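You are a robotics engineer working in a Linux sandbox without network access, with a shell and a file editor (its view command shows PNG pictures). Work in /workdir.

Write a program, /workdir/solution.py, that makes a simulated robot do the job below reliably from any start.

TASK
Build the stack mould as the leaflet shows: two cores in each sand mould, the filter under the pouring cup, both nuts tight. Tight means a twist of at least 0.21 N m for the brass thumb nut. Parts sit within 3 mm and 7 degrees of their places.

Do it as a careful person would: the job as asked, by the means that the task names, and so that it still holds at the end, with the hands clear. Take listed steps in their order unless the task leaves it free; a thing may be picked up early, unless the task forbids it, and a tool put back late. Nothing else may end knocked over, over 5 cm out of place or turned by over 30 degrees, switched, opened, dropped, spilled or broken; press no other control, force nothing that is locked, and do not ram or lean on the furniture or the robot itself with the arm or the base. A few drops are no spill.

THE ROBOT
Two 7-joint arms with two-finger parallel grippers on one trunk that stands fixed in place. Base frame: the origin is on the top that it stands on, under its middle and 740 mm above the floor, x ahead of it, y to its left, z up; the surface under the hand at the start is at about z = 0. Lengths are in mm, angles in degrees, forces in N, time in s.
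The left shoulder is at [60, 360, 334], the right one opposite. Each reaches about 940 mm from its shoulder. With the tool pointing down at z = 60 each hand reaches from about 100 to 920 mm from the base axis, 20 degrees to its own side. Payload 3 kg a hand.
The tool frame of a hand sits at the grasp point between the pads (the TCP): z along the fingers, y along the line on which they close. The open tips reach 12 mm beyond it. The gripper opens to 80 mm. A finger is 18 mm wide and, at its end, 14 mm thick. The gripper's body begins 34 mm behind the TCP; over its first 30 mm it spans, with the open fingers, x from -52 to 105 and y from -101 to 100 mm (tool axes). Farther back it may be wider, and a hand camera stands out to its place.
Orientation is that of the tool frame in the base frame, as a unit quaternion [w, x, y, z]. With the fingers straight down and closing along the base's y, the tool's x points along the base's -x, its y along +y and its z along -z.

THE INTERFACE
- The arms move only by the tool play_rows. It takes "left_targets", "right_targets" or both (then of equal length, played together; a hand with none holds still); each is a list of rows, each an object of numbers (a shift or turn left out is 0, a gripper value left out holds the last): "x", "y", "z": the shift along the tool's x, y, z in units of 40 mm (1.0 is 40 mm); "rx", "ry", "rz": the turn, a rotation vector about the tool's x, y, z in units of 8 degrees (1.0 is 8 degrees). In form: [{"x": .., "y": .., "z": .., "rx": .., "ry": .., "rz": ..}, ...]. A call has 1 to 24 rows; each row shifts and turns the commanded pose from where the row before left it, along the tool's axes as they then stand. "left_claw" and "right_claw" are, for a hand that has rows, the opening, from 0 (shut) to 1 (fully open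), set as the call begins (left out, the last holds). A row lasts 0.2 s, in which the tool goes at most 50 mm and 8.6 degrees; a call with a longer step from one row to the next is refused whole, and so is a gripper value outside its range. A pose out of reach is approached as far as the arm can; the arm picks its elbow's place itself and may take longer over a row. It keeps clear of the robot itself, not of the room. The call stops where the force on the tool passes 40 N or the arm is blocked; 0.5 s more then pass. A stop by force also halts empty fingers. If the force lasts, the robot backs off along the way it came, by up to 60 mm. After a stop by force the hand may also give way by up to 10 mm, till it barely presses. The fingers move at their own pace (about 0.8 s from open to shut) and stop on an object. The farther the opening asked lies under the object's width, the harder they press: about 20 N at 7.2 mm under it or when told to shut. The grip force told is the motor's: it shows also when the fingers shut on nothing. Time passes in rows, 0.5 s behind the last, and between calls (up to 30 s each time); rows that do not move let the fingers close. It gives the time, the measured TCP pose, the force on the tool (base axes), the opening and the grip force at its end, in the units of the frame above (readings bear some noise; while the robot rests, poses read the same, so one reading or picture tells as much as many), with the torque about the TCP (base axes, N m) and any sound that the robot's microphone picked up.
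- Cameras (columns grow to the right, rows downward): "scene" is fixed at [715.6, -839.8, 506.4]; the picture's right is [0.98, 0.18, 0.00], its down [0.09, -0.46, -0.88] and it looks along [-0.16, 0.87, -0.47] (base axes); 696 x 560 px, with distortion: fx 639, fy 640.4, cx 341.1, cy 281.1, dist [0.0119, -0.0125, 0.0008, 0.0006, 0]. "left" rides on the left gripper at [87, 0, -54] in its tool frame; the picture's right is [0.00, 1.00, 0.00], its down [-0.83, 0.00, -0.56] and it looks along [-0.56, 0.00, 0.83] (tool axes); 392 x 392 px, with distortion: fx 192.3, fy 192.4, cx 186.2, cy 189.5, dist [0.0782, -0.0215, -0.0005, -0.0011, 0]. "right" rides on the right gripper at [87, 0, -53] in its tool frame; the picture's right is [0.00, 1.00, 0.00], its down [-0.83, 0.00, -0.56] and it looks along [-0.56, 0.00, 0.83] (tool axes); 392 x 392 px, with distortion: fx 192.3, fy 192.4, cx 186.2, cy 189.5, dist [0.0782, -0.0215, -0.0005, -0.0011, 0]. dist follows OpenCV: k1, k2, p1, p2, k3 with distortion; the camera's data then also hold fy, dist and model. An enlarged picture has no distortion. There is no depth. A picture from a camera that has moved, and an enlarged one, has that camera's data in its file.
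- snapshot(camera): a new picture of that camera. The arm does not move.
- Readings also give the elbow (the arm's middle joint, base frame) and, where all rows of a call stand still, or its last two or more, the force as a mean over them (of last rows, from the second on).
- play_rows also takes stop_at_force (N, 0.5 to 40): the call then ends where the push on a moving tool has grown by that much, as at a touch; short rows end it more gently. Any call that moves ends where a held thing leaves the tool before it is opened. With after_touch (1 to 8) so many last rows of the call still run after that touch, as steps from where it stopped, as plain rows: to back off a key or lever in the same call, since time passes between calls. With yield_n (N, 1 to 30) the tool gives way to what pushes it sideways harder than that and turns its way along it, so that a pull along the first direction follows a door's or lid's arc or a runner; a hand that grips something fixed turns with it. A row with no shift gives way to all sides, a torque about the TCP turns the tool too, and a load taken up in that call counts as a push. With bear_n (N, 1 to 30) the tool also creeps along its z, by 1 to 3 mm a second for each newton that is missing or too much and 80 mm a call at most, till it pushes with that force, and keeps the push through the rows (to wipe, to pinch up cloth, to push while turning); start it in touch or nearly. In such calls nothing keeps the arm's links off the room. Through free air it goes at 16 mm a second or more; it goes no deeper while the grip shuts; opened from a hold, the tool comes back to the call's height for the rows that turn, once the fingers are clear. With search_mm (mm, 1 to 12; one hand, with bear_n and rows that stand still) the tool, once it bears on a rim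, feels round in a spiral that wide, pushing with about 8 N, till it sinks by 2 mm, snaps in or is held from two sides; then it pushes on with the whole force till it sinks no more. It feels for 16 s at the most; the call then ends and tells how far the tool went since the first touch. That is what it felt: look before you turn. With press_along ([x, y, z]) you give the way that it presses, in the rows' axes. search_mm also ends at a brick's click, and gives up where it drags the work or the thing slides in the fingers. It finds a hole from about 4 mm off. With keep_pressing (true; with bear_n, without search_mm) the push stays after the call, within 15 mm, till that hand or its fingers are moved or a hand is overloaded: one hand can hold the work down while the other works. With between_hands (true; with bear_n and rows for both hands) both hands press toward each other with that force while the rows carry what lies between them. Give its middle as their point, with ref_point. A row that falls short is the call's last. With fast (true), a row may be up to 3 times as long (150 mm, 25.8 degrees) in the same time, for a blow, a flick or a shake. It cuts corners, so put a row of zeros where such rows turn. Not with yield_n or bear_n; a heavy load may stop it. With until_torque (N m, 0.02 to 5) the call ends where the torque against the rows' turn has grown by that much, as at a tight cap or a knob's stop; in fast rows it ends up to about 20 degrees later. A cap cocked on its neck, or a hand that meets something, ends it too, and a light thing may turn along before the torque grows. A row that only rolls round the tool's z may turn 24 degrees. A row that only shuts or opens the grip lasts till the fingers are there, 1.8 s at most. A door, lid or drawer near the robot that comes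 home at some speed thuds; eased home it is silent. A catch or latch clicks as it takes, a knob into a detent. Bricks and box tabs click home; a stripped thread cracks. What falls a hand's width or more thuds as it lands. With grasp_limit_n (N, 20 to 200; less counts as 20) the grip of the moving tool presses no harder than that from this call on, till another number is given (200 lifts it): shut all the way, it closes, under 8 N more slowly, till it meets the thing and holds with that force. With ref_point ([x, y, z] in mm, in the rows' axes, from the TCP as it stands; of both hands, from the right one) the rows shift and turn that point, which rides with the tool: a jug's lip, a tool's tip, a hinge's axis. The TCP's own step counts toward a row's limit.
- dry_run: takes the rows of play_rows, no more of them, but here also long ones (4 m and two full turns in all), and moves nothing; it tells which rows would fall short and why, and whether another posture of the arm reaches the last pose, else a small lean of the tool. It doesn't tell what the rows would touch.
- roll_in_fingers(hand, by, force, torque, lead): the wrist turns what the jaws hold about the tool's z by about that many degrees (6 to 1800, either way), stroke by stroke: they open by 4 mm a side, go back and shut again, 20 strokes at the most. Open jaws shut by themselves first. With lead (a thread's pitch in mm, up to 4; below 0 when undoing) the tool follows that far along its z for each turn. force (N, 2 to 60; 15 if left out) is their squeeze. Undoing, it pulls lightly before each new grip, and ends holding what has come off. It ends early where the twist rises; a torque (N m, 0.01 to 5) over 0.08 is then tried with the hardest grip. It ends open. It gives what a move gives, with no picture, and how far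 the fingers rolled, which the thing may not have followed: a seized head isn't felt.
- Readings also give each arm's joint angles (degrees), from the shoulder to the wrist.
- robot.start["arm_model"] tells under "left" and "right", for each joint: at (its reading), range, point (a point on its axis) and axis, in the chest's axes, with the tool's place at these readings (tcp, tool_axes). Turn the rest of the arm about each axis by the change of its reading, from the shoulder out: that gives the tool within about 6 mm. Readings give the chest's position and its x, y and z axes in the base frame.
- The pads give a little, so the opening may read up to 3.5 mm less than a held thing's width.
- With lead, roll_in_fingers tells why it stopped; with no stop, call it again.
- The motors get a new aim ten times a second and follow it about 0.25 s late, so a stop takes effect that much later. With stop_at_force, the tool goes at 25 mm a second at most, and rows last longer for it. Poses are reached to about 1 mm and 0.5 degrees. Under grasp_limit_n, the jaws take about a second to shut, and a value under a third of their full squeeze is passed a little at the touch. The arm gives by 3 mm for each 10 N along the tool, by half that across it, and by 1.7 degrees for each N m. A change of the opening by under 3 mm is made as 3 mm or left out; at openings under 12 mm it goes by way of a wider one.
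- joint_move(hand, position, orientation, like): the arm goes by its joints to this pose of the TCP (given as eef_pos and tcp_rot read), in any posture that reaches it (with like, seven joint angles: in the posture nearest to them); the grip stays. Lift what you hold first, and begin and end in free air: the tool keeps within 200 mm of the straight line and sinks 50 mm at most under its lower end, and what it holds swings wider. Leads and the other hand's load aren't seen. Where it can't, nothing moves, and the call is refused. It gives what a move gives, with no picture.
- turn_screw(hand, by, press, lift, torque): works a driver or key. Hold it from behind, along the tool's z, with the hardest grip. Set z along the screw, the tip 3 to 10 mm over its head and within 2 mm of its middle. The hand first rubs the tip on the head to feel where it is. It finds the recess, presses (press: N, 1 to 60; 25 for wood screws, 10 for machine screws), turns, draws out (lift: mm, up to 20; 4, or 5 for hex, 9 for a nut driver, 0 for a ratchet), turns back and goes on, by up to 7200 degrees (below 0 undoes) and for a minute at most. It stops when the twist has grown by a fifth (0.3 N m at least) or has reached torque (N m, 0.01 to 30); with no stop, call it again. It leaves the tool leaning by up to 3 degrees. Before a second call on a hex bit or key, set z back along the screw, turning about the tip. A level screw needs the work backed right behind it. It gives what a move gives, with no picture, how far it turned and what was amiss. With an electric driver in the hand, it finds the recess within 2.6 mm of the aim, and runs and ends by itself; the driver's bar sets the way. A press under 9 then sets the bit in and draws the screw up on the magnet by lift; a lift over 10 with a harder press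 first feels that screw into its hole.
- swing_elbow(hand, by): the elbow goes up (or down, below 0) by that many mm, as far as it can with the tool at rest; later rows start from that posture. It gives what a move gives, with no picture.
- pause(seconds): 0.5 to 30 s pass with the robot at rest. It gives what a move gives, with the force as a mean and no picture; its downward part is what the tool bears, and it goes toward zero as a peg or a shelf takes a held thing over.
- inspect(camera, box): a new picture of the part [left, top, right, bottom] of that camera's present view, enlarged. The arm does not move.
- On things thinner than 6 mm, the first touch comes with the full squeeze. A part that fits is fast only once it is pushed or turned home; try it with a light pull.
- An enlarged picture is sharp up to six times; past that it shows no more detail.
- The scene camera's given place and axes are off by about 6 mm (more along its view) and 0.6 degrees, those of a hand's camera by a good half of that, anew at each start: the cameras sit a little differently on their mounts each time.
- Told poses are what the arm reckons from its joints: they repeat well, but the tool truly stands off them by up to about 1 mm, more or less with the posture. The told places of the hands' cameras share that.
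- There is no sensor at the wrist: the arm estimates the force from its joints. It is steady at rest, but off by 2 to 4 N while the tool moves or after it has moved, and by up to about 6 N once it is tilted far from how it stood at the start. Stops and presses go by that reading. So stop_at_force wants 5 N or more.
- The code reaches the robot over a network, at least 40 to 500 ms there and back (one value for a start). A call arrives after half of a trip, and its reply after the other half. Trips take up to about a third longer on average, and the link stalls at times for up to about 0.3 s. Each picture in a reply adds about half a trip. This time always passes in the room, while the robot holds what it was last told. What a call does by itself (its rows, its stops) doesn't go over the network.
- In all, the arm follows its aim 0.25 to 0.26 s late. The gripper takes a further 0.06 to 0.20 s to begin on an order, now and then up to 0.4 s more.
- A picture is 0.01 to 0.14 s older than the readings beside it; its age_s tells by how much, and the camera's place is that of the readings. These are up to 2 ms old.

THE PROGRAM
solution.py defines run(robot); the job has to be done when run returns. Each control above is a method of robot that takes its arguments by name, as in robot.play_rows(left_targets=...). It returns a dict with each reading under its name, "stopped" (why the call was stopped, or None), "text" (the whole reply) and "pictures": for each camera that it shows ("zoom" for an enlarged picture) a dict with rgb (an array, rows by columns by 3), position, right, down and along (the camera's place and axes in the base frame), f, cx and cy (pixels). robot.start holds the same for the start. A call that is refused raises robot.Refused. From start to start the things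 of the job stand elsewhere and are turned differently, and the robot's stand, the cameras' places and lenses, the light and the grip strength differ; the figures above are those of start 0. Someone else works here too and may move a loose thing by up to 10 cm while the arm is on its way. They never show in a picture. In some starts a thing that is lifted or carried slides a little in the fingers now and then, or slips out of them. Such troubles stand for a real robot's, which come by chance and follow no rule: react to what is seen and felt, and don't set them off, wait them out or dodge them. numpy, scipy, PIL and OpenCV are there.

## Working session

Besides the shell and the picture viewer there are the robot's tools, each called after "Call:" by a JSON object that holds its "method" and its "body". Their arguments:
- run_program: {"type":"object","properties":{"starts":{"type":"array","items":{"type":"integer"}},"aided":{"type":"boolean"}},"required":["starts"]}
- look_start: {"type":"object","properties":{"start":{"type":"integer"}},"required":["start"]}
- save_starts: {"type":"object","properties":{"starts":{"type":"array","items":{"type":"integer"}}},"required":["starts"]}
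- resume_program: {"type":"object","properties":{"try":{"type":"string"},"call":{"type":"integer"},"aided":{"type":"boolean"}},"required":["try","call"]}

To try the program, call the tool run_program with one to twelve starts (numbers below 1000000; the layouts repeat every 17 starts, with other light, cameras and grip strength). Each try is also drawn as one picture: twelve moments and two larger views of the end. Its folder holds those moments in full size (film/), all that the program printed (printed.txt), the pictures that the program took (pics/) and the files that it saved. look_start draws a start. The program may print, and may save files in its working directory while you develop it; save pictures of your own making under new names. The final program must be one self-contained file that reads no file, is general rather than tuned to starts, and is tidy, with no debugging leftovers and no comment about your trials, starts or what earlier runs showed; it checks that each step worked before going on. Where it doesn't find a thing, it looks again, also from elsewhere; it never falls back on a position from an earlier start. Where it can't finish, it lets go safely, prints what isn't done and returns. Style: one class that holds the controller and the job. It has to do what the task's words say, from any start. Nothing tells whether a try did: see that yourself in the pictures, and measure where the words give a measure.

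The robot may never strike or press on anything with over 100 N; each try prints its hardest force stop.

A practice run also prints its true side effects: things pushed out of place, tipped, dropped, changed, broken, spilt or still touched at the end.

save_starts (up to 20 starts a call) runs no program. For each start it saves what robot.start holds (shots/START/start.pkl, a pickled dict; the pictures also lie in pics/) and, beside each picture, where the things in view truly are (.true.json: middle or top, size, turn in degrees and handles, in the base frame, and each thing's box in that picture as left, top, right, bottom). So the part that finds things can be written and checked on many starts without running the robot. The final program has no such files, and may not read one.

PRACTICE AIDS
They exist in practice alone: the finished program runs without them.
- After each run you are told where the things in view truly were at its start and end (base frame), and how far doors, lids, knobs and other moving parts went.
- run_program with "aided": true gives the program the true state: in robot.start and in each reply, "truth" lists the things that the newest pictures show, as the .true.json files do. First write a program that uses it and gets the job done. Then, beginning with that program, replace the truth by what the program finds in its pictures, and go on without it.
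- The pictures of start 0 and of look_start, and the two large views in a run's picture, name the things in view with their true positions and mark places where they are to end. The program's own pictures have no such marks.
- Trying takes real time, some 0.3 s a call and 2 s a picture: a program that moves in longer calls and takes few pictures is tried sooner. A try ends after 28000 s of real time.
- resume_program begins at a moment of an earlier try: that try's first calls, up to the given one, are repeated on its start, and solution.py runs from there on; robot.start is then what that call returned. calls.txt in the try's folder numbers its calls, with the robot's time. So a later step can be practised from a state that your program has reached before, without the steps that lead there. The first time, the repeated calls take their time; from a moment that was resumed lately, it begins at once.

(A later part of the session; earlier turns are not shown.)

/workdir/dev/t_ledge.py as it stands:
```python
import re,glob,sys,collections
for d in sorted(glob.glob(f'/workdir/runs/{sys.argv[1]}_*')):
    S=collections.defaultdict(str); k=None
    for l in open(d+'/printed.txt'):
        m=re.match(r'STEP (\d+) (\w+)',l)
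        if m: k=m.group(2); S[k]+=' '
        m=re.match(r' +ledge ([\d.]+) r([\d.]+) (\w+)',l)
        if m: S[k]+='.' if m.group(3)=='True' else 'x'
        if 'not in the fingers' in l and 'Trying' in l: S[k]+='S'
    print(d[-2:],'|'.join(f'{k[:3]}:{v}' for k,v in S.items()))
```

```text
                                                                                                                                                                                                                                                                                                                                                                                                                                                                                                                                                                                                                                                                                                                                                                                                                                                                                                                                                                                                                                                                                                                                                                                                                                                                                                                                                                                                                                                                                                                                                                                                                                                                                                                                                                                                                                                                                                                                                                                                                                                                                                                                                                                          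                                                                                                                                                                                                                                                                                                                                                                  END t 1871.0 real 3836 left 0 surveys 2

start 106: the program ran to its end; ended at 1269 s after 657 calls; force stops 0; side effects: none; picture: runs/037_start106/film.png
truly, at the start (base frame, mm): mould stack base middle [537.0, 88.0, 97.0], turned -150.0 degrees; sand mould middle [434.0, -292.0, 24.0], turned -168.0 degrees; white core middle [607.0, -263.0, 22.0], turned 63.0 degrees; white core middle [641.0, -253.0, 22.0], turned 131.0 degrees; sand mould middle [465.0, -190.0, 24.0], turned -180.0 degrees; white core middle [583.0, -337.0, 12.0], turned 59.0 degrees; white core middle [640.0, -203.0, 22.0], turned -19.0 degrees; sand mould middle [465.0, -102.0, 24.0], turned -180.0 degrees; white core middle [592.0, -111.0, 22.0], turned 61.0 degrees; white core middle [581.0, -156.0, 22.0], turned -125.0 degrees; sand mould middle [465.0, 282.0, 24.0], turned 180.0 degrees; white core middle [694.0, -206.0, 8.0], turned 88.0 degrees; white core middle [637.0, -77.0, 22.0], turned 120.0 degrees; brown cover mould middle [444.0, 371.0, 22.0], turned 5.0 degrees; foam filter middle [595.0, 270.0, 19.0], turned 90.0 degrees; blue clamp plate middle [465.0, 458.0, 24.0], turned 180.0 degrees
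truly, at the end (base frame, mm): mould stack base middle [537.0, 88.0, 97.0], turned -150.0 degrees; sand mould middle [536.0, 88.0, 115.0], turned -150.0 degrees; sand mould middle [537.0, 88.0, 87.0], turned -150.0 degrees; sand mould middle [536.0, 88.0, 31.0], turned -150.0 degrees; sand mould middle [536.0, 88.0, 59.0], turned -150.0 degrees; brown cover mould middle [536.0, 87.0, 141.0], turned 30.0 degrees; foam filter middle [536.0, 88.0, 156.0], turned 90.0 degrees; blue clamp plate middle [536.0, 88.0, 157.0], turned -150.0 degrees; spacer collar middle [601.0, 125.0, 167.0], turned 44.0 degrees; spacer collar middle [472.0, 51.0, 167.0], turned 84.0 degrees; pouring cup middle [536.0, 88.0, 179.0], turned 89.0 degrees; brass thumb nut middle [471.0, 51.0, 180.0], turned 61.0 degrees; brass thumb nut middle [602.0, 125.0, 180.0], turned -34.0 degrees; mould clamp board middle [520.0, 370.0, 10.0], turned 90.0 degrees; folded orange t-shirt middle [235.0, 674.0, 29.0], turned 91.0 degrees; orange work t-shirt middle [566.0, 701.0, 50.0], its own corners (two of the hem, then the upper outer ends) [[467.0, 744.0, 6.0], [500.0, 726.0, 5.0], [470.0, 661.0, 34.0], [470.0, 676.0, 8.0]], the middle of its top edge [625.0, 680.0, 82.0], 13% lying open
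                                                                                                                                                                                                                                                                                                                                                                                                                                                                                                                                                                                                                                                                                                                                                                                                                                                                                                                                                                                                                                                                                                                                                                                                                                                                                                                                                                                                                                                                                                                                                                                                                                                                                                                                                                                                                                                                                                                                                                                                                                                                                                                                                                                                                                                                                                                                                                                                                                                                                                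                                                            END t 1269.0 real 2970 left 0 surveys 1

start 108: the program ran to its end; ended at 1702 s after 879 calls; force stops 0; side effects: none; picture: runs/037_start108/film.png
truly, at the start (base frame, mm): mould stack base middle [502.0, 25.0, 97.0], turned 93.0 degrees; sand mould middle [465.0, -328.0, 24.0], turned -180.0 degrees; white core middle [458.0, -402.0, 12.0], turned -91.0 degrees; white core middle [590.0, -242.0, 22.0], turned 106.0 degrees; sand mould middle [465.0, -240.0, 24.0], turned -180.0 degrees; white core middle [530.0, -396.0, 12.0], turned 154.0 degrees; white core middle [636.0, -401.0, 12.0], turned -60.0 degrees; sand mould middle [465.0, -152.0, 24.0], turned -180.0 degrees; white core middle [675.0, -269.0, 22.0], turned -180.0 degrees; white core middle [663.0, -362.0, 22.0], turned -3.0 degrees; sand mould middle [465.0, 232.0, 24.0], turned -180.0 degrees; white core middle [662.0, -88.0, 8.0], turned -1.0 degrees; white core middle [613.0, -121.0, 22.0], turned 42.0 degrees; brown cover mould middle [465.0, 320.0, 22.0], turned -180.0 degrees; foam filter middle [402.0, -7.0, 9.0], turned -31.0 degrees; blue clamp plate middle [465.0, 408.0, 24.0], turned -180.0 degrees
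truly, at the end (base frame, mm): mould stack base middle [502.0, 25.0, 97.0], turned 93.0 degrees; sand mould middle [502.0, 25.0, 115.0], turned -87.0 degrees; sand mould middle [502.0, 25.0, 87.0], turned -87.0 degrees; sand mould middle [503.0, 25.0, 31.0], turned -87.0 degrees; sand mould middle [501.0, 25.0, 59.0], turned 93.0 degrees; white core middle [499.0, 62.0, 127.0], turned 32.0 degrees; white core middle [504.0, -12.0, 43.0], turned 86.0 degrees; brown cover mould middle [502.0, 25.0, 141.0], turned 93.0 degrees; foam filter middle [502.0, 25.0, 157.0], turned 2.0 degrees; blue clamp plate middle [501.0, 26.0, 157.0], turned 93.0 degrees; spacer collar middle [506.0, -50.0, 167.0], turned 15.0 degrees; spacer collar middle [497.0, 100.0, 167.0], turned 105.0 degrees; pouring cup middle [502.0, 25.0, 179.0], turned 92.0 degrees; brass thumb nut middle [497.0, 100.0, 180.0], turned -37.0 degrees; brass thumb nut middle [506.0, -49.0, 180.0], turned -82.0 degrees; folded orange t-shirt middle [235.0, 624.0, 29.0], turned 91.0 degrees
                                                                                                                                                                                                                                                                                                                                                                                                                                                                                                                                                                                                                                                                                                                                                                                                                                                                                                                                                                                                                                                                                                                                                                                                                                                                                                                                                                                        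                                                                                                                                                                                                                                                                                                                                                                                                                                                                                                                                                                                                                                                                                                                                                                                                                                                                                                                                                                                                                                                                                                                                                                    END t 1702.2 real 3873 left 0 surveys 4

start 110: the program ran to its end; ended at 974 s after 624 calls; force stops 0; side effects: none; picture: runs/037_start110/film.png
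truly, at the start (base frame, mm): mould stack base middle [430.0, 53.0, 97.0], turned 174.0 degrees; sand mould middle [472.0, -354.0, 22.0], turned -58.0 degrees; white core middle [637.0, -345.0, 12.0], turned -131.0 degrees; white core middle [598.0, -298.0, 22.0], turned -180.0 degrees; sand mould middle [465.0, -190.0, 24.0], turned 180.0 degrees; white core middle [618.0, -265.0, 22.0], turned 147.0 degrees; white core middle [633.0, -194.0, 22.0], turned 120.0 degrees; sand mould middle [483.0, -104.0, 24.0], turned 5.0 degrees; white core middle [638.0, -127.0, 22.0], turned -23.0 degrees; white core middle [647.0, -160.0, 22.0], turned 90.0 degrees; sand mould middle [491.0, 276.0, 24.0], turned -174.0 degrees; white core middle [714.0, -280.0, 8.0], turned -90.0 degrees; white core middle [623.0, -78.0, 22.0], turned 178.0 degrees; brown cover mould middle [465.0, 370.0, 22.0], turned 180.0 degrees; foam filter middle [580.0, 185.0, 9.0], turned 74.0 degrees; blue clamp plate middle [465.0, 458.0, 24.0], turned 180.0 degrees
truly, at the end (base frame, mm): mould stack base middle [430.0, 50.0, 97.0], turned 172.0 degrees; sand mould middle [472.0, -354.0, 22.0], turned -58.0 degrees; white core middle [637.0, -345.0, 12.0], turned -131.0 degrees; white core middle [598.0, -298.0, 22.0], turned -180.0 degrees; sand mould middle [465.0, -190.0, 24.0], turned 180.0 degrees; white core middle [618.0, -265.0, 22.0], turned 147.0 degrees; white core middle [595.0, -143.0, 22.0], turned 105.0 degrees; sand mould middle [441.0, 1.0, 31.0], turned 32.0 degrees; white core middle [638.0, -127.0, 22.0], turned -23.0 degrees; white core middle [647.0, -160.0, 22.0], turned 90.0 degrees; sand mould middle [430.0, 50.0, 57.0], turned 172.0 degrees; white core middle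 [714.0, -280.0, 8.0], turned -90.0 degrees; white core middle [623.0, -78.0, 22.0], turned 178.0 degrees; brown cover mould middle [465.0, 370.0, 22.0], turned 180.0 degrees; foam filter middle [580.0, 185.0, 9.0], turned 74.0 degrees; blue clamp plate middle [465.0, 458.0, 24.0], turned 180.0 degrees
                                                                                                                                                                                                                                                                                                                                                                                                                                                                                                                                                                                                                                                                                                                                                                                                                                                                                                                                                                                                                                                                                                                                                                                                                                                                                                                                                                                                                                                                                                                                                                                                                                                                                                                                                                                                                                                                                                                                                                                                                                                                                                                                                                                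                                                                                                                                                                                                                                                                                                                                                                            END t 973.7 real 1773 left 21 surveys 5

start 111: the program ran to its end; ended at 1727 s after 1161 calls; force stops 0; side effects: none; picture: runs/037_start111/film.png
truly, at the start (base frame, mm): mould stack base middle [463.0, 124.0, 97.0], turned 157.0 degrees; sand mould middle [203.0, -172.0, 24.0], turned 135.0 degrees; white core middle [252.0, -328.0, 12.0], turned -10.0 degrees; white core middle [269.0, -275.0, 22.0], turned 139.0 degrees; sand mould middle [265.0, -110.0, 24.0], turned 135.0 degrees; white core middle [174.0, -254.0, 8.0], turned -44.0 degrees; sand mould middle [327.0, -47.0, 24.0], turned 135.0 degrees; white core middle [439.0, -228.0, 22.0], turned 79.0 degrees; sand mould middle [599.0, 224.0, 24.0], turned 135.0 degrees; white core middle [486.0, -162.0, 22.0], turned 101.0 degrees; brown cover mould middle [661.0, 286.0, 22.0], turned 135.0 degrees; foam filter middle [682.0, 124.0, 19.0], turned 45.0 degrees; blue clamp plate middle [723.0, 348.0, 24.0], turned 135.0 degrees; spacer collar middle [783.0, 228.0, 16.0], turned 45.0 degrees; spacer collar middle [790.0, 364.0, 6.0], turned -52.0 degrees; pouring cup middle [753.0, 152.0, 36.0], turned 45.0 degrees
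truly, at the end (base frame, mm): mould stack base middle [463.0, 124.0, 97.0], turned 157.0 degrees; sand mould middle [463.0, 124.0, 115.0], turned 157.0 degrees; sand mould middle [463.0, 124.0, 87.0], turned 157.0 degrees; sand mould middle [463.0, 124.0, 59.0], turned 157.0 degrees; sand mould middle [462.0, 123.0, 31.0], turned 157.0 degrees; brown cover mould middle [462.0, 124.0, 141.0], turned 157.0 degrees; foam filter middle [462.0, 124.0, 156.0], turned 4.0 degrees; blue clamp plate middle [462.0, 124.0, 157.0], turned 157.0 degrees; spacer collar middle [394.0, 154.0, 167.0], turned -11.0 degrees; pouring cup middle [753.0, 152.0, 36.0], turned 45.0 degrees; brass thumb nut middle [532.0, 94.0, 180.0], turned 59.0 degrees; brass thumb nut middle [640.0, 20.0, 8.0], turned 20.0 degrees; stack mould leaflet middle [180.0, 229.0, 133.0], turned 43.0 degrees
                                                                                                                                                                                                                                                                                                                                                                                                                                                                                                                                                                                                                                                                                                                                                                                                                                                                                                                                                                                                                                                                                                                                                                                                                                                                                                                                                                                                                                                                                                                                                                              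                                                                                                                                                                                                                                                                                                                                                                                                                                                                                                                                                                                                                                                                                                                                                                                                                                                                                                                                                                             END t 1727.1 real 3521 left 3 surveys 13

start 112: the program ran to its end; ended at 1378 s after 716 calls; force stops 0; side effects: none; picture: runs/037_start112/film.png
truly, at the start (base frame, mm): mould stack base middle [436.0, 94.0, 97.0], turned -89.0 degrees; sand mould middle [467.0, -333.0, 23.0], turned 121.0 degrees; white core middle [614.0, -306.0, 22.0], turned -29.0 degrees; white core middle [646.0, -350.0, 12.0], turned 91.0 degrees; sand mould middle [465.0, -190.0, 24.0], turned -180.0 degrees; white core middle [649.0, -317.0, 22.0], turned 113.0 degrees; white core middle [648.0, -278.0, 22.0], turned -160.0 degrees; sand mould middle [465.0, -102.0, 24.0], turned -180.0 degrees; white core middle [651.0, -245.0, 22.0], turned 176.0 degrees; white core middle [604.0, -165.0, 22.0], turned 29.0 degrees; sand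 mould middle [465.0, 282.0, 24.0], turned -180.0 degrees; white core middle [714.0, -255.0, 8.0], turned 89.0 degrees; white core middle [622.0, -45.0, 12.0], turned 81.0 degrees; brown cover mould middle [465.0, 370.0, 22.0], turned -180.0 degrees; foam filter middle [595.0, 270.0, 19.0], turned 90.0 degrees; blue clamp plate middle [465.0, 458.0, 24.0], turned -180.0 degrees
truly, at the end (base frame, mm): mould stack base middle [436.0, 94.0, 97.0], turned -90.0 degrees; sand mould middle [436.0, 94.0, 115.0], turned 91.0 degrees; sand mould middle [435.0, 94.0, 87.0], turned 91.0 degrees; sand mould middle [436.0, 94.0, 59.0], turned -90.0 degrees; sand mould middle [436.0, 95.0, 31.0], turned 91.0 degrees; white core middle [435.0, 132.0, 43.0], turned 80.0 degrees; brown cover mould middle [436.0, 94.0, 141.0], turned 90.0 degrees; foam filter middle [435.0, 94.0, 156.0], turned 48.0 degrees; blue clamp plate middle [435.0, 95.0, 157.0], turned 90.0 degrees; spacer collar middle [436.0, 19.0, 167.0], turned 98.0 degrees; spacer collar middle [435.0, 170.0, 167.0], turned 60.0 degrees; pouring cup middle [435.0, 95.0, 179.0], turned 92.0 degrees; brass thumb nut middle [436.0, 19.0, 180.0], turned 92.0 degrees; brass thumb nut middle [435.0, 169.0, 180.0], turned -84.0 degrees; mould clamp board middle [520.0, 370.0, 10.0], turned 90.0 degrees; folded orange t-shirt middle [235.0, 674.0, 29.0], turned 91.0 degrees
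                                                                                                                                                                                                                                                                                                                                                                                                                                                                                                                                                                                                                                                                                                                                                                                                                                                                                                                                                                                                                                                                                                                                                                                                                                                                                                                                                                                                                                                                                                                                                                                                                                                                                                                                                                                                                                                                                                                                                                                                                                                                                                                                                                                                                                                                                                                                                                                                                                                                                                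                                                            END t 1377.9 real 3316 left 0 surveys 3

start 113: the program ran to its end; ended at 1682 s after 974 calls; force stops 1, the hardest at 44 N; side effects: none; picture: runs/037_start113/film.png
truly, at the start (base frame, mm): mould stack base middle [499.0, 204.0, 97.0], turned 176.0 degrees; sand mould middle [436.0, -279.0, 24.0], turned 82.0 degrees; white core middle [507.0, -201.0, 22.0], turned -77.0 degrees; white core middle [648.0, -221.0, 22.0], turned 14.0 degrees; sand mould middle [465.0, -140.0, 24.0], turned 180.0 degrees; white core middle [638.0, -273.0, 22.0], turned 156.0 degrees; white core middle [562.0, -236.0, 22.0], turned -78.0 degrees; sand mould middle [465.0, -52.0, 24.0], turned 180.0 degrees; white core middle [634.0, -73.0, 22.0], turned 108.0 degrees; white core middle [649.0, -123.0, 22.0], turned -55.0 degrees; sand mould middle [465.0, 332.0, 24.0], turned 180.0 degrees; white core middle [628.0, 22.0, 8.0], turned -178.0 degrees; white core middle [690.0, -222.0, 12.0], turned -80.0 degrees; brown cover mould middle [465.0, 420.0, 22.0], turned 180.0 degrees; foam filter middle [595.0, 320.0, 19.0], turned 90.0 degrees; blue clamp plate middle [465.0, 508.0, 24.0], turned 180.0 degrees
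truly, at the end (base frame, mm): mould stack base middle [498.0, 204.0, 97.0], turned 177.0 degrees; sand mould middle [436.0, -279.0, 24.0], turned 82.0 degrees; white core middle [507.0, -201.0, 22.0], turned -77.0 degrees; white core middle [648.0, -221.0, 22.0], turned 14.0 degrees; sand mould middle [465.0, -140.0, 24.0], turned 180.0 degrees; white core middle [638.0, -273.0, 22.0], turned 155.0 degrees; white core middle [562.0, -236.0, 22.0], turned -78.0 degrees; sand mould middle [498.0, 205.0, 59.0], turned 177.0 degrees; white core middle [461.0, 208.0, 43.0], turned -82.0 degrees; sand mould middle [497.0, 205.0, 31.0], turned 177.0 degrees; white core middle [628.0, 22.0, 8.0], turned -178.0 degrees; white core middle [690.0, -222.0, 12.0], turned -80.0 degrees; brown cover mould middle [465.0, 420.0, 22.0], turned -180.0 degrees; foam filter middle [595.0, 320.0, 19.0], turned 90.0 degrees; blue clamp plate middle [465.0, 508.0, 24.0], turned -180.0 degrees; spacer collar middle [632.0, 423.0, 16.0], turned 3.0 degrees
                                                                                                                                                                                                                                                                                                                                                                                                                                                                                                                                                                                                                                                                                                                                                                                                                                                                                                                                                                                                                                                                                                                                                                                                                                                                                                                                                                                                   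                                                                                                                                                                                                                                                                                                                                                                                                                                                                                                                                                                                                                                                                                                                                                                                                                                                                                                                                                                                                                                                                                                                                                        END t 1681.5 real 3117 left 18 surveys 5

start 115: the program ran to its end; ended at 1638 s after 798 calls; force stops 0; side effects: none; picture: runs/037_start115/film.png
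truly, at the start (base frame, mm): mould stack base middle [528.0, 126.0, 97.0], turned -31.0 degrees; sand mould middle [257.0, -174.0, 23.0], turned 75.0 degrees; white core middle [352.0, -231.0, 22.0], turned 56.0 degrees; white core middle [358.0, -269.0, 12.0], turned 164.0 degrees; sand mould middle [336.0, -39.0, 24.0], turned 135.0 degrees; white core middle [239.0, -62.0, 22.0], turned -146.0 degrees; white core middle [387.0, -243.0, 22.0], turned -149.0 degrees; sand mould middle [398.0, 23.0, 24.0], turned 135.0 degrees; white core middle [472.0, -113.0, 22.0], turned -175.0 degrees; white core middle [486.0, -146.0, 22.0], turned 45.0 degrees; sand mould middle [673.0, 283.0, 24.0], turned 132.0 degrees; white core middle [567.0, -134.0, 8.0], turned -135.0 degrees; white core middle [547.0, -47.0, 12.0], turned -107.0 degrees; brown cover mould middle [738.0, 342.0, 22.0], turned 132.0 degrees; foam filter middle [751.0, 179.0, 19.0], turned 42.0 degrees; blue clamp plate middle [804.0, 401.0, 24.0], turned 132.0 degrees
truly, at the end (base frame, mm): mould stack base middle [528.0, 126.0, 97.0], turned -31.0 degrees; sand mould middle [528.0, 127.0, 115.0], turned 149.0 degrees; sand mould middle [528.0, 127.0, 87.0], turned 149.0 degrees; sand mould middle [529.0, 127.0, 31.0], turned 149.0 degrees; sand mould middle [528.0, 127.0, 59.0], turned 149.0 degrees; brown cover mould middle [528.0, 127.0, 141.0], turned 149.0 degrees; foam filter middle [528.0, 127.0, 156.0], turned 41.0 degrees; blue clamp plate middle [528.0, 127.0, 157.0], turned 149.0 degrees; spacer collar middle [592.0, 88.0, 167.0], turned 42.0 degrees; spacer collar middle [463.0, 165.0, 167.0], turned 4.0 degrees; pouring cup middle [529.0, 127.0, 179.0], turned -92.0 degrees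; brass thumb nut middle [592.0, 88.0, 180.0], turned -43.0 degrees; brass thumb nut middle [464.0, 165.0, 180.0], turned 79.0 degrees; stack mould leaflet middle [295.0, 320.0, 133.0], turned 51.0 degrees
                                                                                                                                                                                                                                                                                                                                                                                                                                                                                                                                                                                                                                                                                                                                                                                                                                                                                                                                                                                                                                                                                                                                                                                                                                                                                                                                                                                                                                                                                                                                                                                                                                                                                                                                                                                                                                                                                                                                                                                                                                                                                                                                                                                                                                                                                  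                                                                                                                                                                                                                                                                          END t 1638.0 real 3380 left 0 surveys 2

start 117: the program ran to its end; ended at 1271 s after 643 calls; force stops 0; side effects: none; picture: runs/037_start117/film.png
truly, at the start (base frame, mm): mould stack base middle [534.0, 48.0, 97.0], turned -168.0 degrees; sand mould middle [403.0, -328.0, 24.0], turned -165.0 degrees; white core middle [545.0, -273.0, 22.0], turned -10.0 degrees; white core middle [571.0, -354.0, 12.0], turned 63.0 degrees; sand mould middle [428.0, -182.0, 24.0], turned -175.0 degrees; white core middle [610.0, -337.0, 12.0], turned -112.0 degrees; white core middle [571.0, -303.0, 22.0], turned -176.0 degrees; sand mould middle [465.0, -102.0, 24.0], turned 180.0 degrees; white core middle [607.0, -170.0, 22.0], turned -165.0 degrees; white core middle [677.0, -278.0, 22.0], turned 14.0 degrees; sand mould middle [465.0, 282.0, 24.0], turned 180.0 degrees; white core middle [646.0, -89.0, 22.0], turned -53.0 degrees; white core middle [706.0, -80.0, 8.0], turned 88.0 degrees; brown cover mould middle [465.0, 370.0, 22.0], turned 180.0 degrees; foam filter middle [593.0, 183.0, 9.0], turned 2.0 degrees; blue clamp plate middle [465.0, 458.0, 24.0], turned 180.0 degrees
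truly, at the end (base frame, mm): mould stack base middle [534.0, 48.0, 97.0], turned -168.0 degrees; sand mould middle [535.0, 47.0, 115.0], turned -168.0 degrees; sand mould middle [534.0, 48.0, 59.0], turned -168.0 degrees; sand mould middle [534.0, 48.0, 87.0], turned -168.0 degrees; sand mould middle [535.0, 48.0, 31.0], turned -168.0 degrees; white core middle [498.0, 40.0, 43.0], turned -52.0 degrees; white core middle [571.0, 55.0, 127.0], turned 76.0 degrees; brown cover mould middle [534.0, 47.0, 141.0], turned -168.0 degrees; foam filter middle [535.0, 47.0, 157.0], turned -22.0 degrees; blue clamp plate middle [534.0, 47.0, 157.0], turned -168.0 degrees; spacer collar middle [607.0, 64.0, 167.0], turned 113.0 degrees; spacer collar middle [461.0, 32.0, 167.0], turned -134.0 degrees; pouring cup middle [534.0, 47.0, 179.0], turned 101.0 degrees; brass thumb nut middle [461.0, 32.0, 180.0], turned 103.0 degrees; brass thumb nut middle [607.0, 63.0, 180.0], turned 179.0 degrees; mould clamp board middle [520.0, 370.0, 10.0], turned 90.0 degrees
                                                                                                                                                                                                                                                                                                                                                                                                                                                                                                                                                                                                                                                                                                                                                                                                                                                                                                                                                                                                                                                                                                                                                                                                                                                                                                                                                                                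                                                                                                                                                                                                                                                                                                                                                                                                                                                                                                                                                                                                                                                                                                                                                                                                                                                                                                                                                                                                                                                                                                                                                                            END t 1270.5 real 2979 left 0 surveys 1

start 118: the program ran to its end; ended at 1577 s after 722 calls; force stops 0; side effects: none; picture: runs/037_start118/film.png
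truly, at the start (base frame, mm): mould stack base middle [525.0, 57.0, 97.0], turned -178.0 degrees; sand mould middle [451.0, -292.0, 24.0], turned -8.0 degrees; white core middle [626.0, -363.0, 8.0], turned -166.0 degrees; white core middle [639.0, -201.0, 22.0], turned -161.0 degrees; sand mould middle [424.0, -186.0, 24.0], turned -4.0 degrees; white core middle [572.0, -213.0, 22.0], turned -20.0 degrees; white core middle [584.0, -344.0, 8.0], turned 2.0 degrees; sand mould middle [465.0, -102.0, 24.0], turned -180.0 degrees; white core middle [656.0, -106.0, 22.0], turned -133.0 degrees; white core middle [676.0, -145.0, 22.0], turned 141.0 degrees; sand mould middle [443.0, 270.0, 24.0], turned -179.0 degrees; white core middle [595.0, -100.0, 22.0], turned 90.0 degrees; white core middle [652.0, -45.0, 12.0], turned 170.0 degrees; brown cover mould middle [442.0, 358.0, 22.0], turned -179.0 degrees; foam filter middle [571.0, 158.0, 9.0], turned -154.0 degrees; blue clamp plate middle [440.0, 446.0, 24.0], turned -179.0 degrees
truly, at the end (base frame, mm): mould stack base middle [525.0, 57.0, 97.0], turned -178.0 degrees; sand mould middle [525.0, 57.0, 115.0], turned 2.0 degrees; sand mould middle [525.0, 57.0, 87.0], turned 2.0 degrees; sand mould middle [525.0, 56.0, 31.0], turned -179.0 degrees; sand mould middle [525.0, 56.0, 59.0], turned -178.0 degrees; brown cover mould middle [526.0, 56.0, 141.0], turned -178.0 degrees; foam filter middle [525.0, 56.0, 156.0], turned -165.0 degrees; blue clamp plate middle [524.0, 57.0, 157.0], turned -178.0 degrees; spacer collar middle [449.0, 55.0, 167.0], turned 92.0 degrees; spacer collar middle [600.0, 59.0, 167.0], turned -99.0 degrees; pouring cup middle [525.0, 56.0, 179.0], turned 30.0 degrees; brass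 thumb nut middle [450.0, 55.0, 180.0], turned -13.0 degrees; brass thumb nut middle [600.0, 59.0, 180.0], turned 87.0 degrees; mould clamp board middle [497.0, 359.0, 10.0], turned 91.0 degrees; folded orange t-shirt middle [235.0, 674.0, 29.0], turned 91.0 degrees; orange work t-shirt middle [566.0, 701.0, 50.0], its own corners (two of the hem, then the upper outer ends) [[467.0, 744.0, 6.0], [500.0, 726.0, 5.0], [470.0, 661.0, 34.0], [470.0, 676.0, 8.0]], the middle of its top edge [625.0, 680.0, 82.0], 13% lying open
                                                                                                                                                                                                                                                                                                                                                                                                                                                                                                                                                                                                                                                                                                                                                                                                                                                                                                                                                                                                                                                                                                                                                                                                                                                                                                                                                                                                                                                                                                                                                                                                                                                                                                                                                                                                                                                                                                                                                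                                                                                                                                                                                                                                                                                                                                                                                                                                                                                                                                                                                                            END t 1576.9 real 3227 left 0 surveys 2
```

```bash
cd /workdir && python dev/t_ledge.py 037 && grep -n "STEP\|PLAN\|Trying\|insert\|seated\|BUG\|hover" runs/037_start110/printed.txt | cut -c1-210 | sed 's/  */ /g'
```

```text
02 mou: .. ... ... ...|cor: . . . . . . S .  .|cov: ...|fil: .|pla: .x.|col: ..  ..|nut: . . |cup: .
03 mou: .. ... ...   ...|cor: . . . . . .  .  .|cov: ...|fil: .|pla: ..|col: .. ..|nut:  .   . |cup: .
04 mou: .. ... ... ...|cor: . . . . .  .  .  .|cov: ...|fil: .|pla: ..|col: ..       ..|nut: . . |cup:  .
06 mou: .. ... ... ...|cor: . . . . . . .  .|cov: ...|fil: .|pla: ..|col: .. ..|nut: .  . |cup: .
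08 mou: .. ... ... ...|cor: . . . . . .  .  .|cov: ...|fil: .|pla: ..|col:  .. S ..|nut: S .   . |cup: .
10 mou: xxxS   ..S          
11 mou: .. S ... ... ...|cor: . . . . . .  .  .|cov: ...|fil: .|pla: ..|col: .. ..|nut: . S             
12 mou: .. ... ... ...|cor: . . . . . . .    .|cov: ...|fil: .|pla: ..|col: .. ..|nut: .  . |cup: .
13 mou: .. .x.xxxxS  ...... .x..... S  ...... .x..... .x...x..  ...... S  |cor:  . .
15 mou: .. ... ... ...|cor: . . . . . . .  .|cov: ...|fil: .|pla: ..|col: .. .. ..|nut: .  . |cup:  .
17 mou: .. ... ... ...|cor: . . . . . . .  .|cov: ...|fil: .|pla: ..|col: ..  ..|nut: . . |cup: .
18 mou: .. ... ... ...|cor: . x. . . .  .  .  .|cov: ...|fil: .|pla: ..|col: .. ..|nut: . . |cup: .
73:STEP 1 mould 0 call 120 t 186 real 388
74: PLAN 0.1s mould [ 482.9 -103.2 25.8] yaw 5.1 lean 6.7 s0.65 right final True w58 c3.9 [ 474.8 -104. 41.3] tw -72 tilt -1 roll -5 -> [419.6 51.5 46.5] tw -100 tilt 0 roll -12
116:Trying again: the mould is not in the fingers
158:STEP 1 mould 0 call 213 t 330 real 674
166: !seated: the mould is not in its place
167:Trying again: the mould is not in its place
231:STEP 1 mould 0 call 322 t 497 real 974
233: PLAN 0.1s mould [489.4 272.8 23.4] yaw 6.4 lean 1.2 s0.78 left final True w58 c4.5 [497.5 272.2 38.9] tw -117 tilt -0 roll -11 -> [435.3 46.8 48.4] tw -101 tilt 0 roll -12
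236:Trying again: the base is not where it was
283:STEP 1 mould 0 call 391 t 606 real 1148
284: PLAN 0.1s mould [490. 273. 25.9] yaw 6.3 lean 1.2 s0.71 left final True w58 c4.8 [482.2 270.6 41.4] tw 63 tilt -0 roll 11 -> [421.7 51.5 48.4] tw 79 tilt 0 roll 12
314:Trying again: the mould is not in the fingers
362:STEP 1 mould 0 call 491 t 753 real 1436
369: seated v215 False mould [428.9 52.4 57.4] yaw -6.1 lean 5.6 s0.64 off [ 1.8 -1.7 27. ] sup [0.61 0.6 0.7 ] | true [429.0, 53.0, 57.0] 174.0 6
370:STEP 1 mould 0 call 503 t 768 real 1460
372: PLAN 1.3s mould [428.9 52.4 57.4] yaw -6.1 lean 5.6 s0.64 left final False w12.4 c6.7 [466.7 71.9 80.2] tw -106 tilt 16 roll 4 -> [471.1 111.5 80.2] tw -110 tilt 16 roll 4
384:STEP 1 mould 0 call 517 t 795 real 1500
385: PLAN 1.2s mould [428.9 53.5 57.3] yaw -6.1 lean 5.3 s0.00 left final False w12.4 c6.1 [393.6 80.8 75.6] tw 79 tilt 9 roll -4 -> [398. 120.5 75.6] tw 74 tilt 9 roll -4
397:STEP 1 mould 0 call 530 t 816 real 1534
398: PLAN 1.3s mould [428.6 54.3 57.6] yaw -6.2 lean 5.4 s0.00 left final False w12.4 c10.0 [466.6 73.6 80.3] tw 74 tilt -4 roll -4 -> [468.8 93.4 80.3] tw 72 tilt -4 roll -4
410:STEP 1 mould 0 call 542 t 832 real 1559
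411: PLAN 1.1s mould [428.3 54.2 56.9] yaw -6.2 lean 5.5 s0.00 left final False w12.4 c10.0 [466.2 73.6 79.7] tw -106 tilt 16 roll 4 -> [470.7 113.2 79.7] tw -110 tilt 16 roll 4
423:STEP 1 mould 0 call 555 t 853 real 1590
425: PLAN 1.3s mould [429. 54.2 57.2] yaw -6.3 lean 4.9 s0.00 right final False w12.4 c8.7 [462.2 30.1 82.6] tw 84 tilt 15 roll 4 -> [458.8 0.4 82.6] tw 86 tilt 15 roll 4
437:STEP 1 mould 0 call 569 t 879 real 1631
439: PLAN 0.9s mould [428.7 51.4 57.6] yaw -6.6 lean 4.4 s0.00 left final False w12.4 c8.5 [388.4 35.3 78.5] tw 83 tilt 9 roll -3 -> [414.6 2.1 78.5] tw 84 tilt 9 roll -3
451:STEP 1 mould 0 call 583 t 904 real 1670
452: PLAN 1.2s mould [428.8 51.5 56.9] yaw -7.0 lean 5.7 s0.00 left final False w12.4 c10.3 [393.8 79.4 74.8] tw 78 tilt 8 roll -4 -> [392.5 69.5 74.8] tw 79 tilt 8 roll -4
464:STEP 1 mould 0 call 595 t 920 real 1696
466: PLAN 0.9s mould [429.1 52.6 57. ] yaw -7.1 lean 5.0 s0.00 right final False w12.4 c10.8 [461.7 27.9 82.7] tw 84 tilt 16 roll 3 -> [457.9 -1.8 82.7] tw 86 tilt 16 roll 3
478:STEP 1 mould 0 call 608 t 944 real 1731
480: PLAN 1.0s mould [429.5 49.9 57.7] yaw -7.2 lean 4.0 s0.00 left final False w12.4 c10.2 [389.3 34.3 79.3] tw 82 tilt 10 roll -3 -> [386.7 14.4 79.3] tw 84 tilt 10 roll -3
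```

```bash
cd /workdir && ls && wc -l src/*.py
```

```text
dev
lay.py
m1.png
m2.png
pics
runs
shots
solution.py
src
start0
   17 src/a_head.py
  201 src/b_shapes.py
   93 src/c_vision.py
  313 src/d_survey.py
  262 src/e_plan.py
  741 src/f_job.py
 1627 total
```

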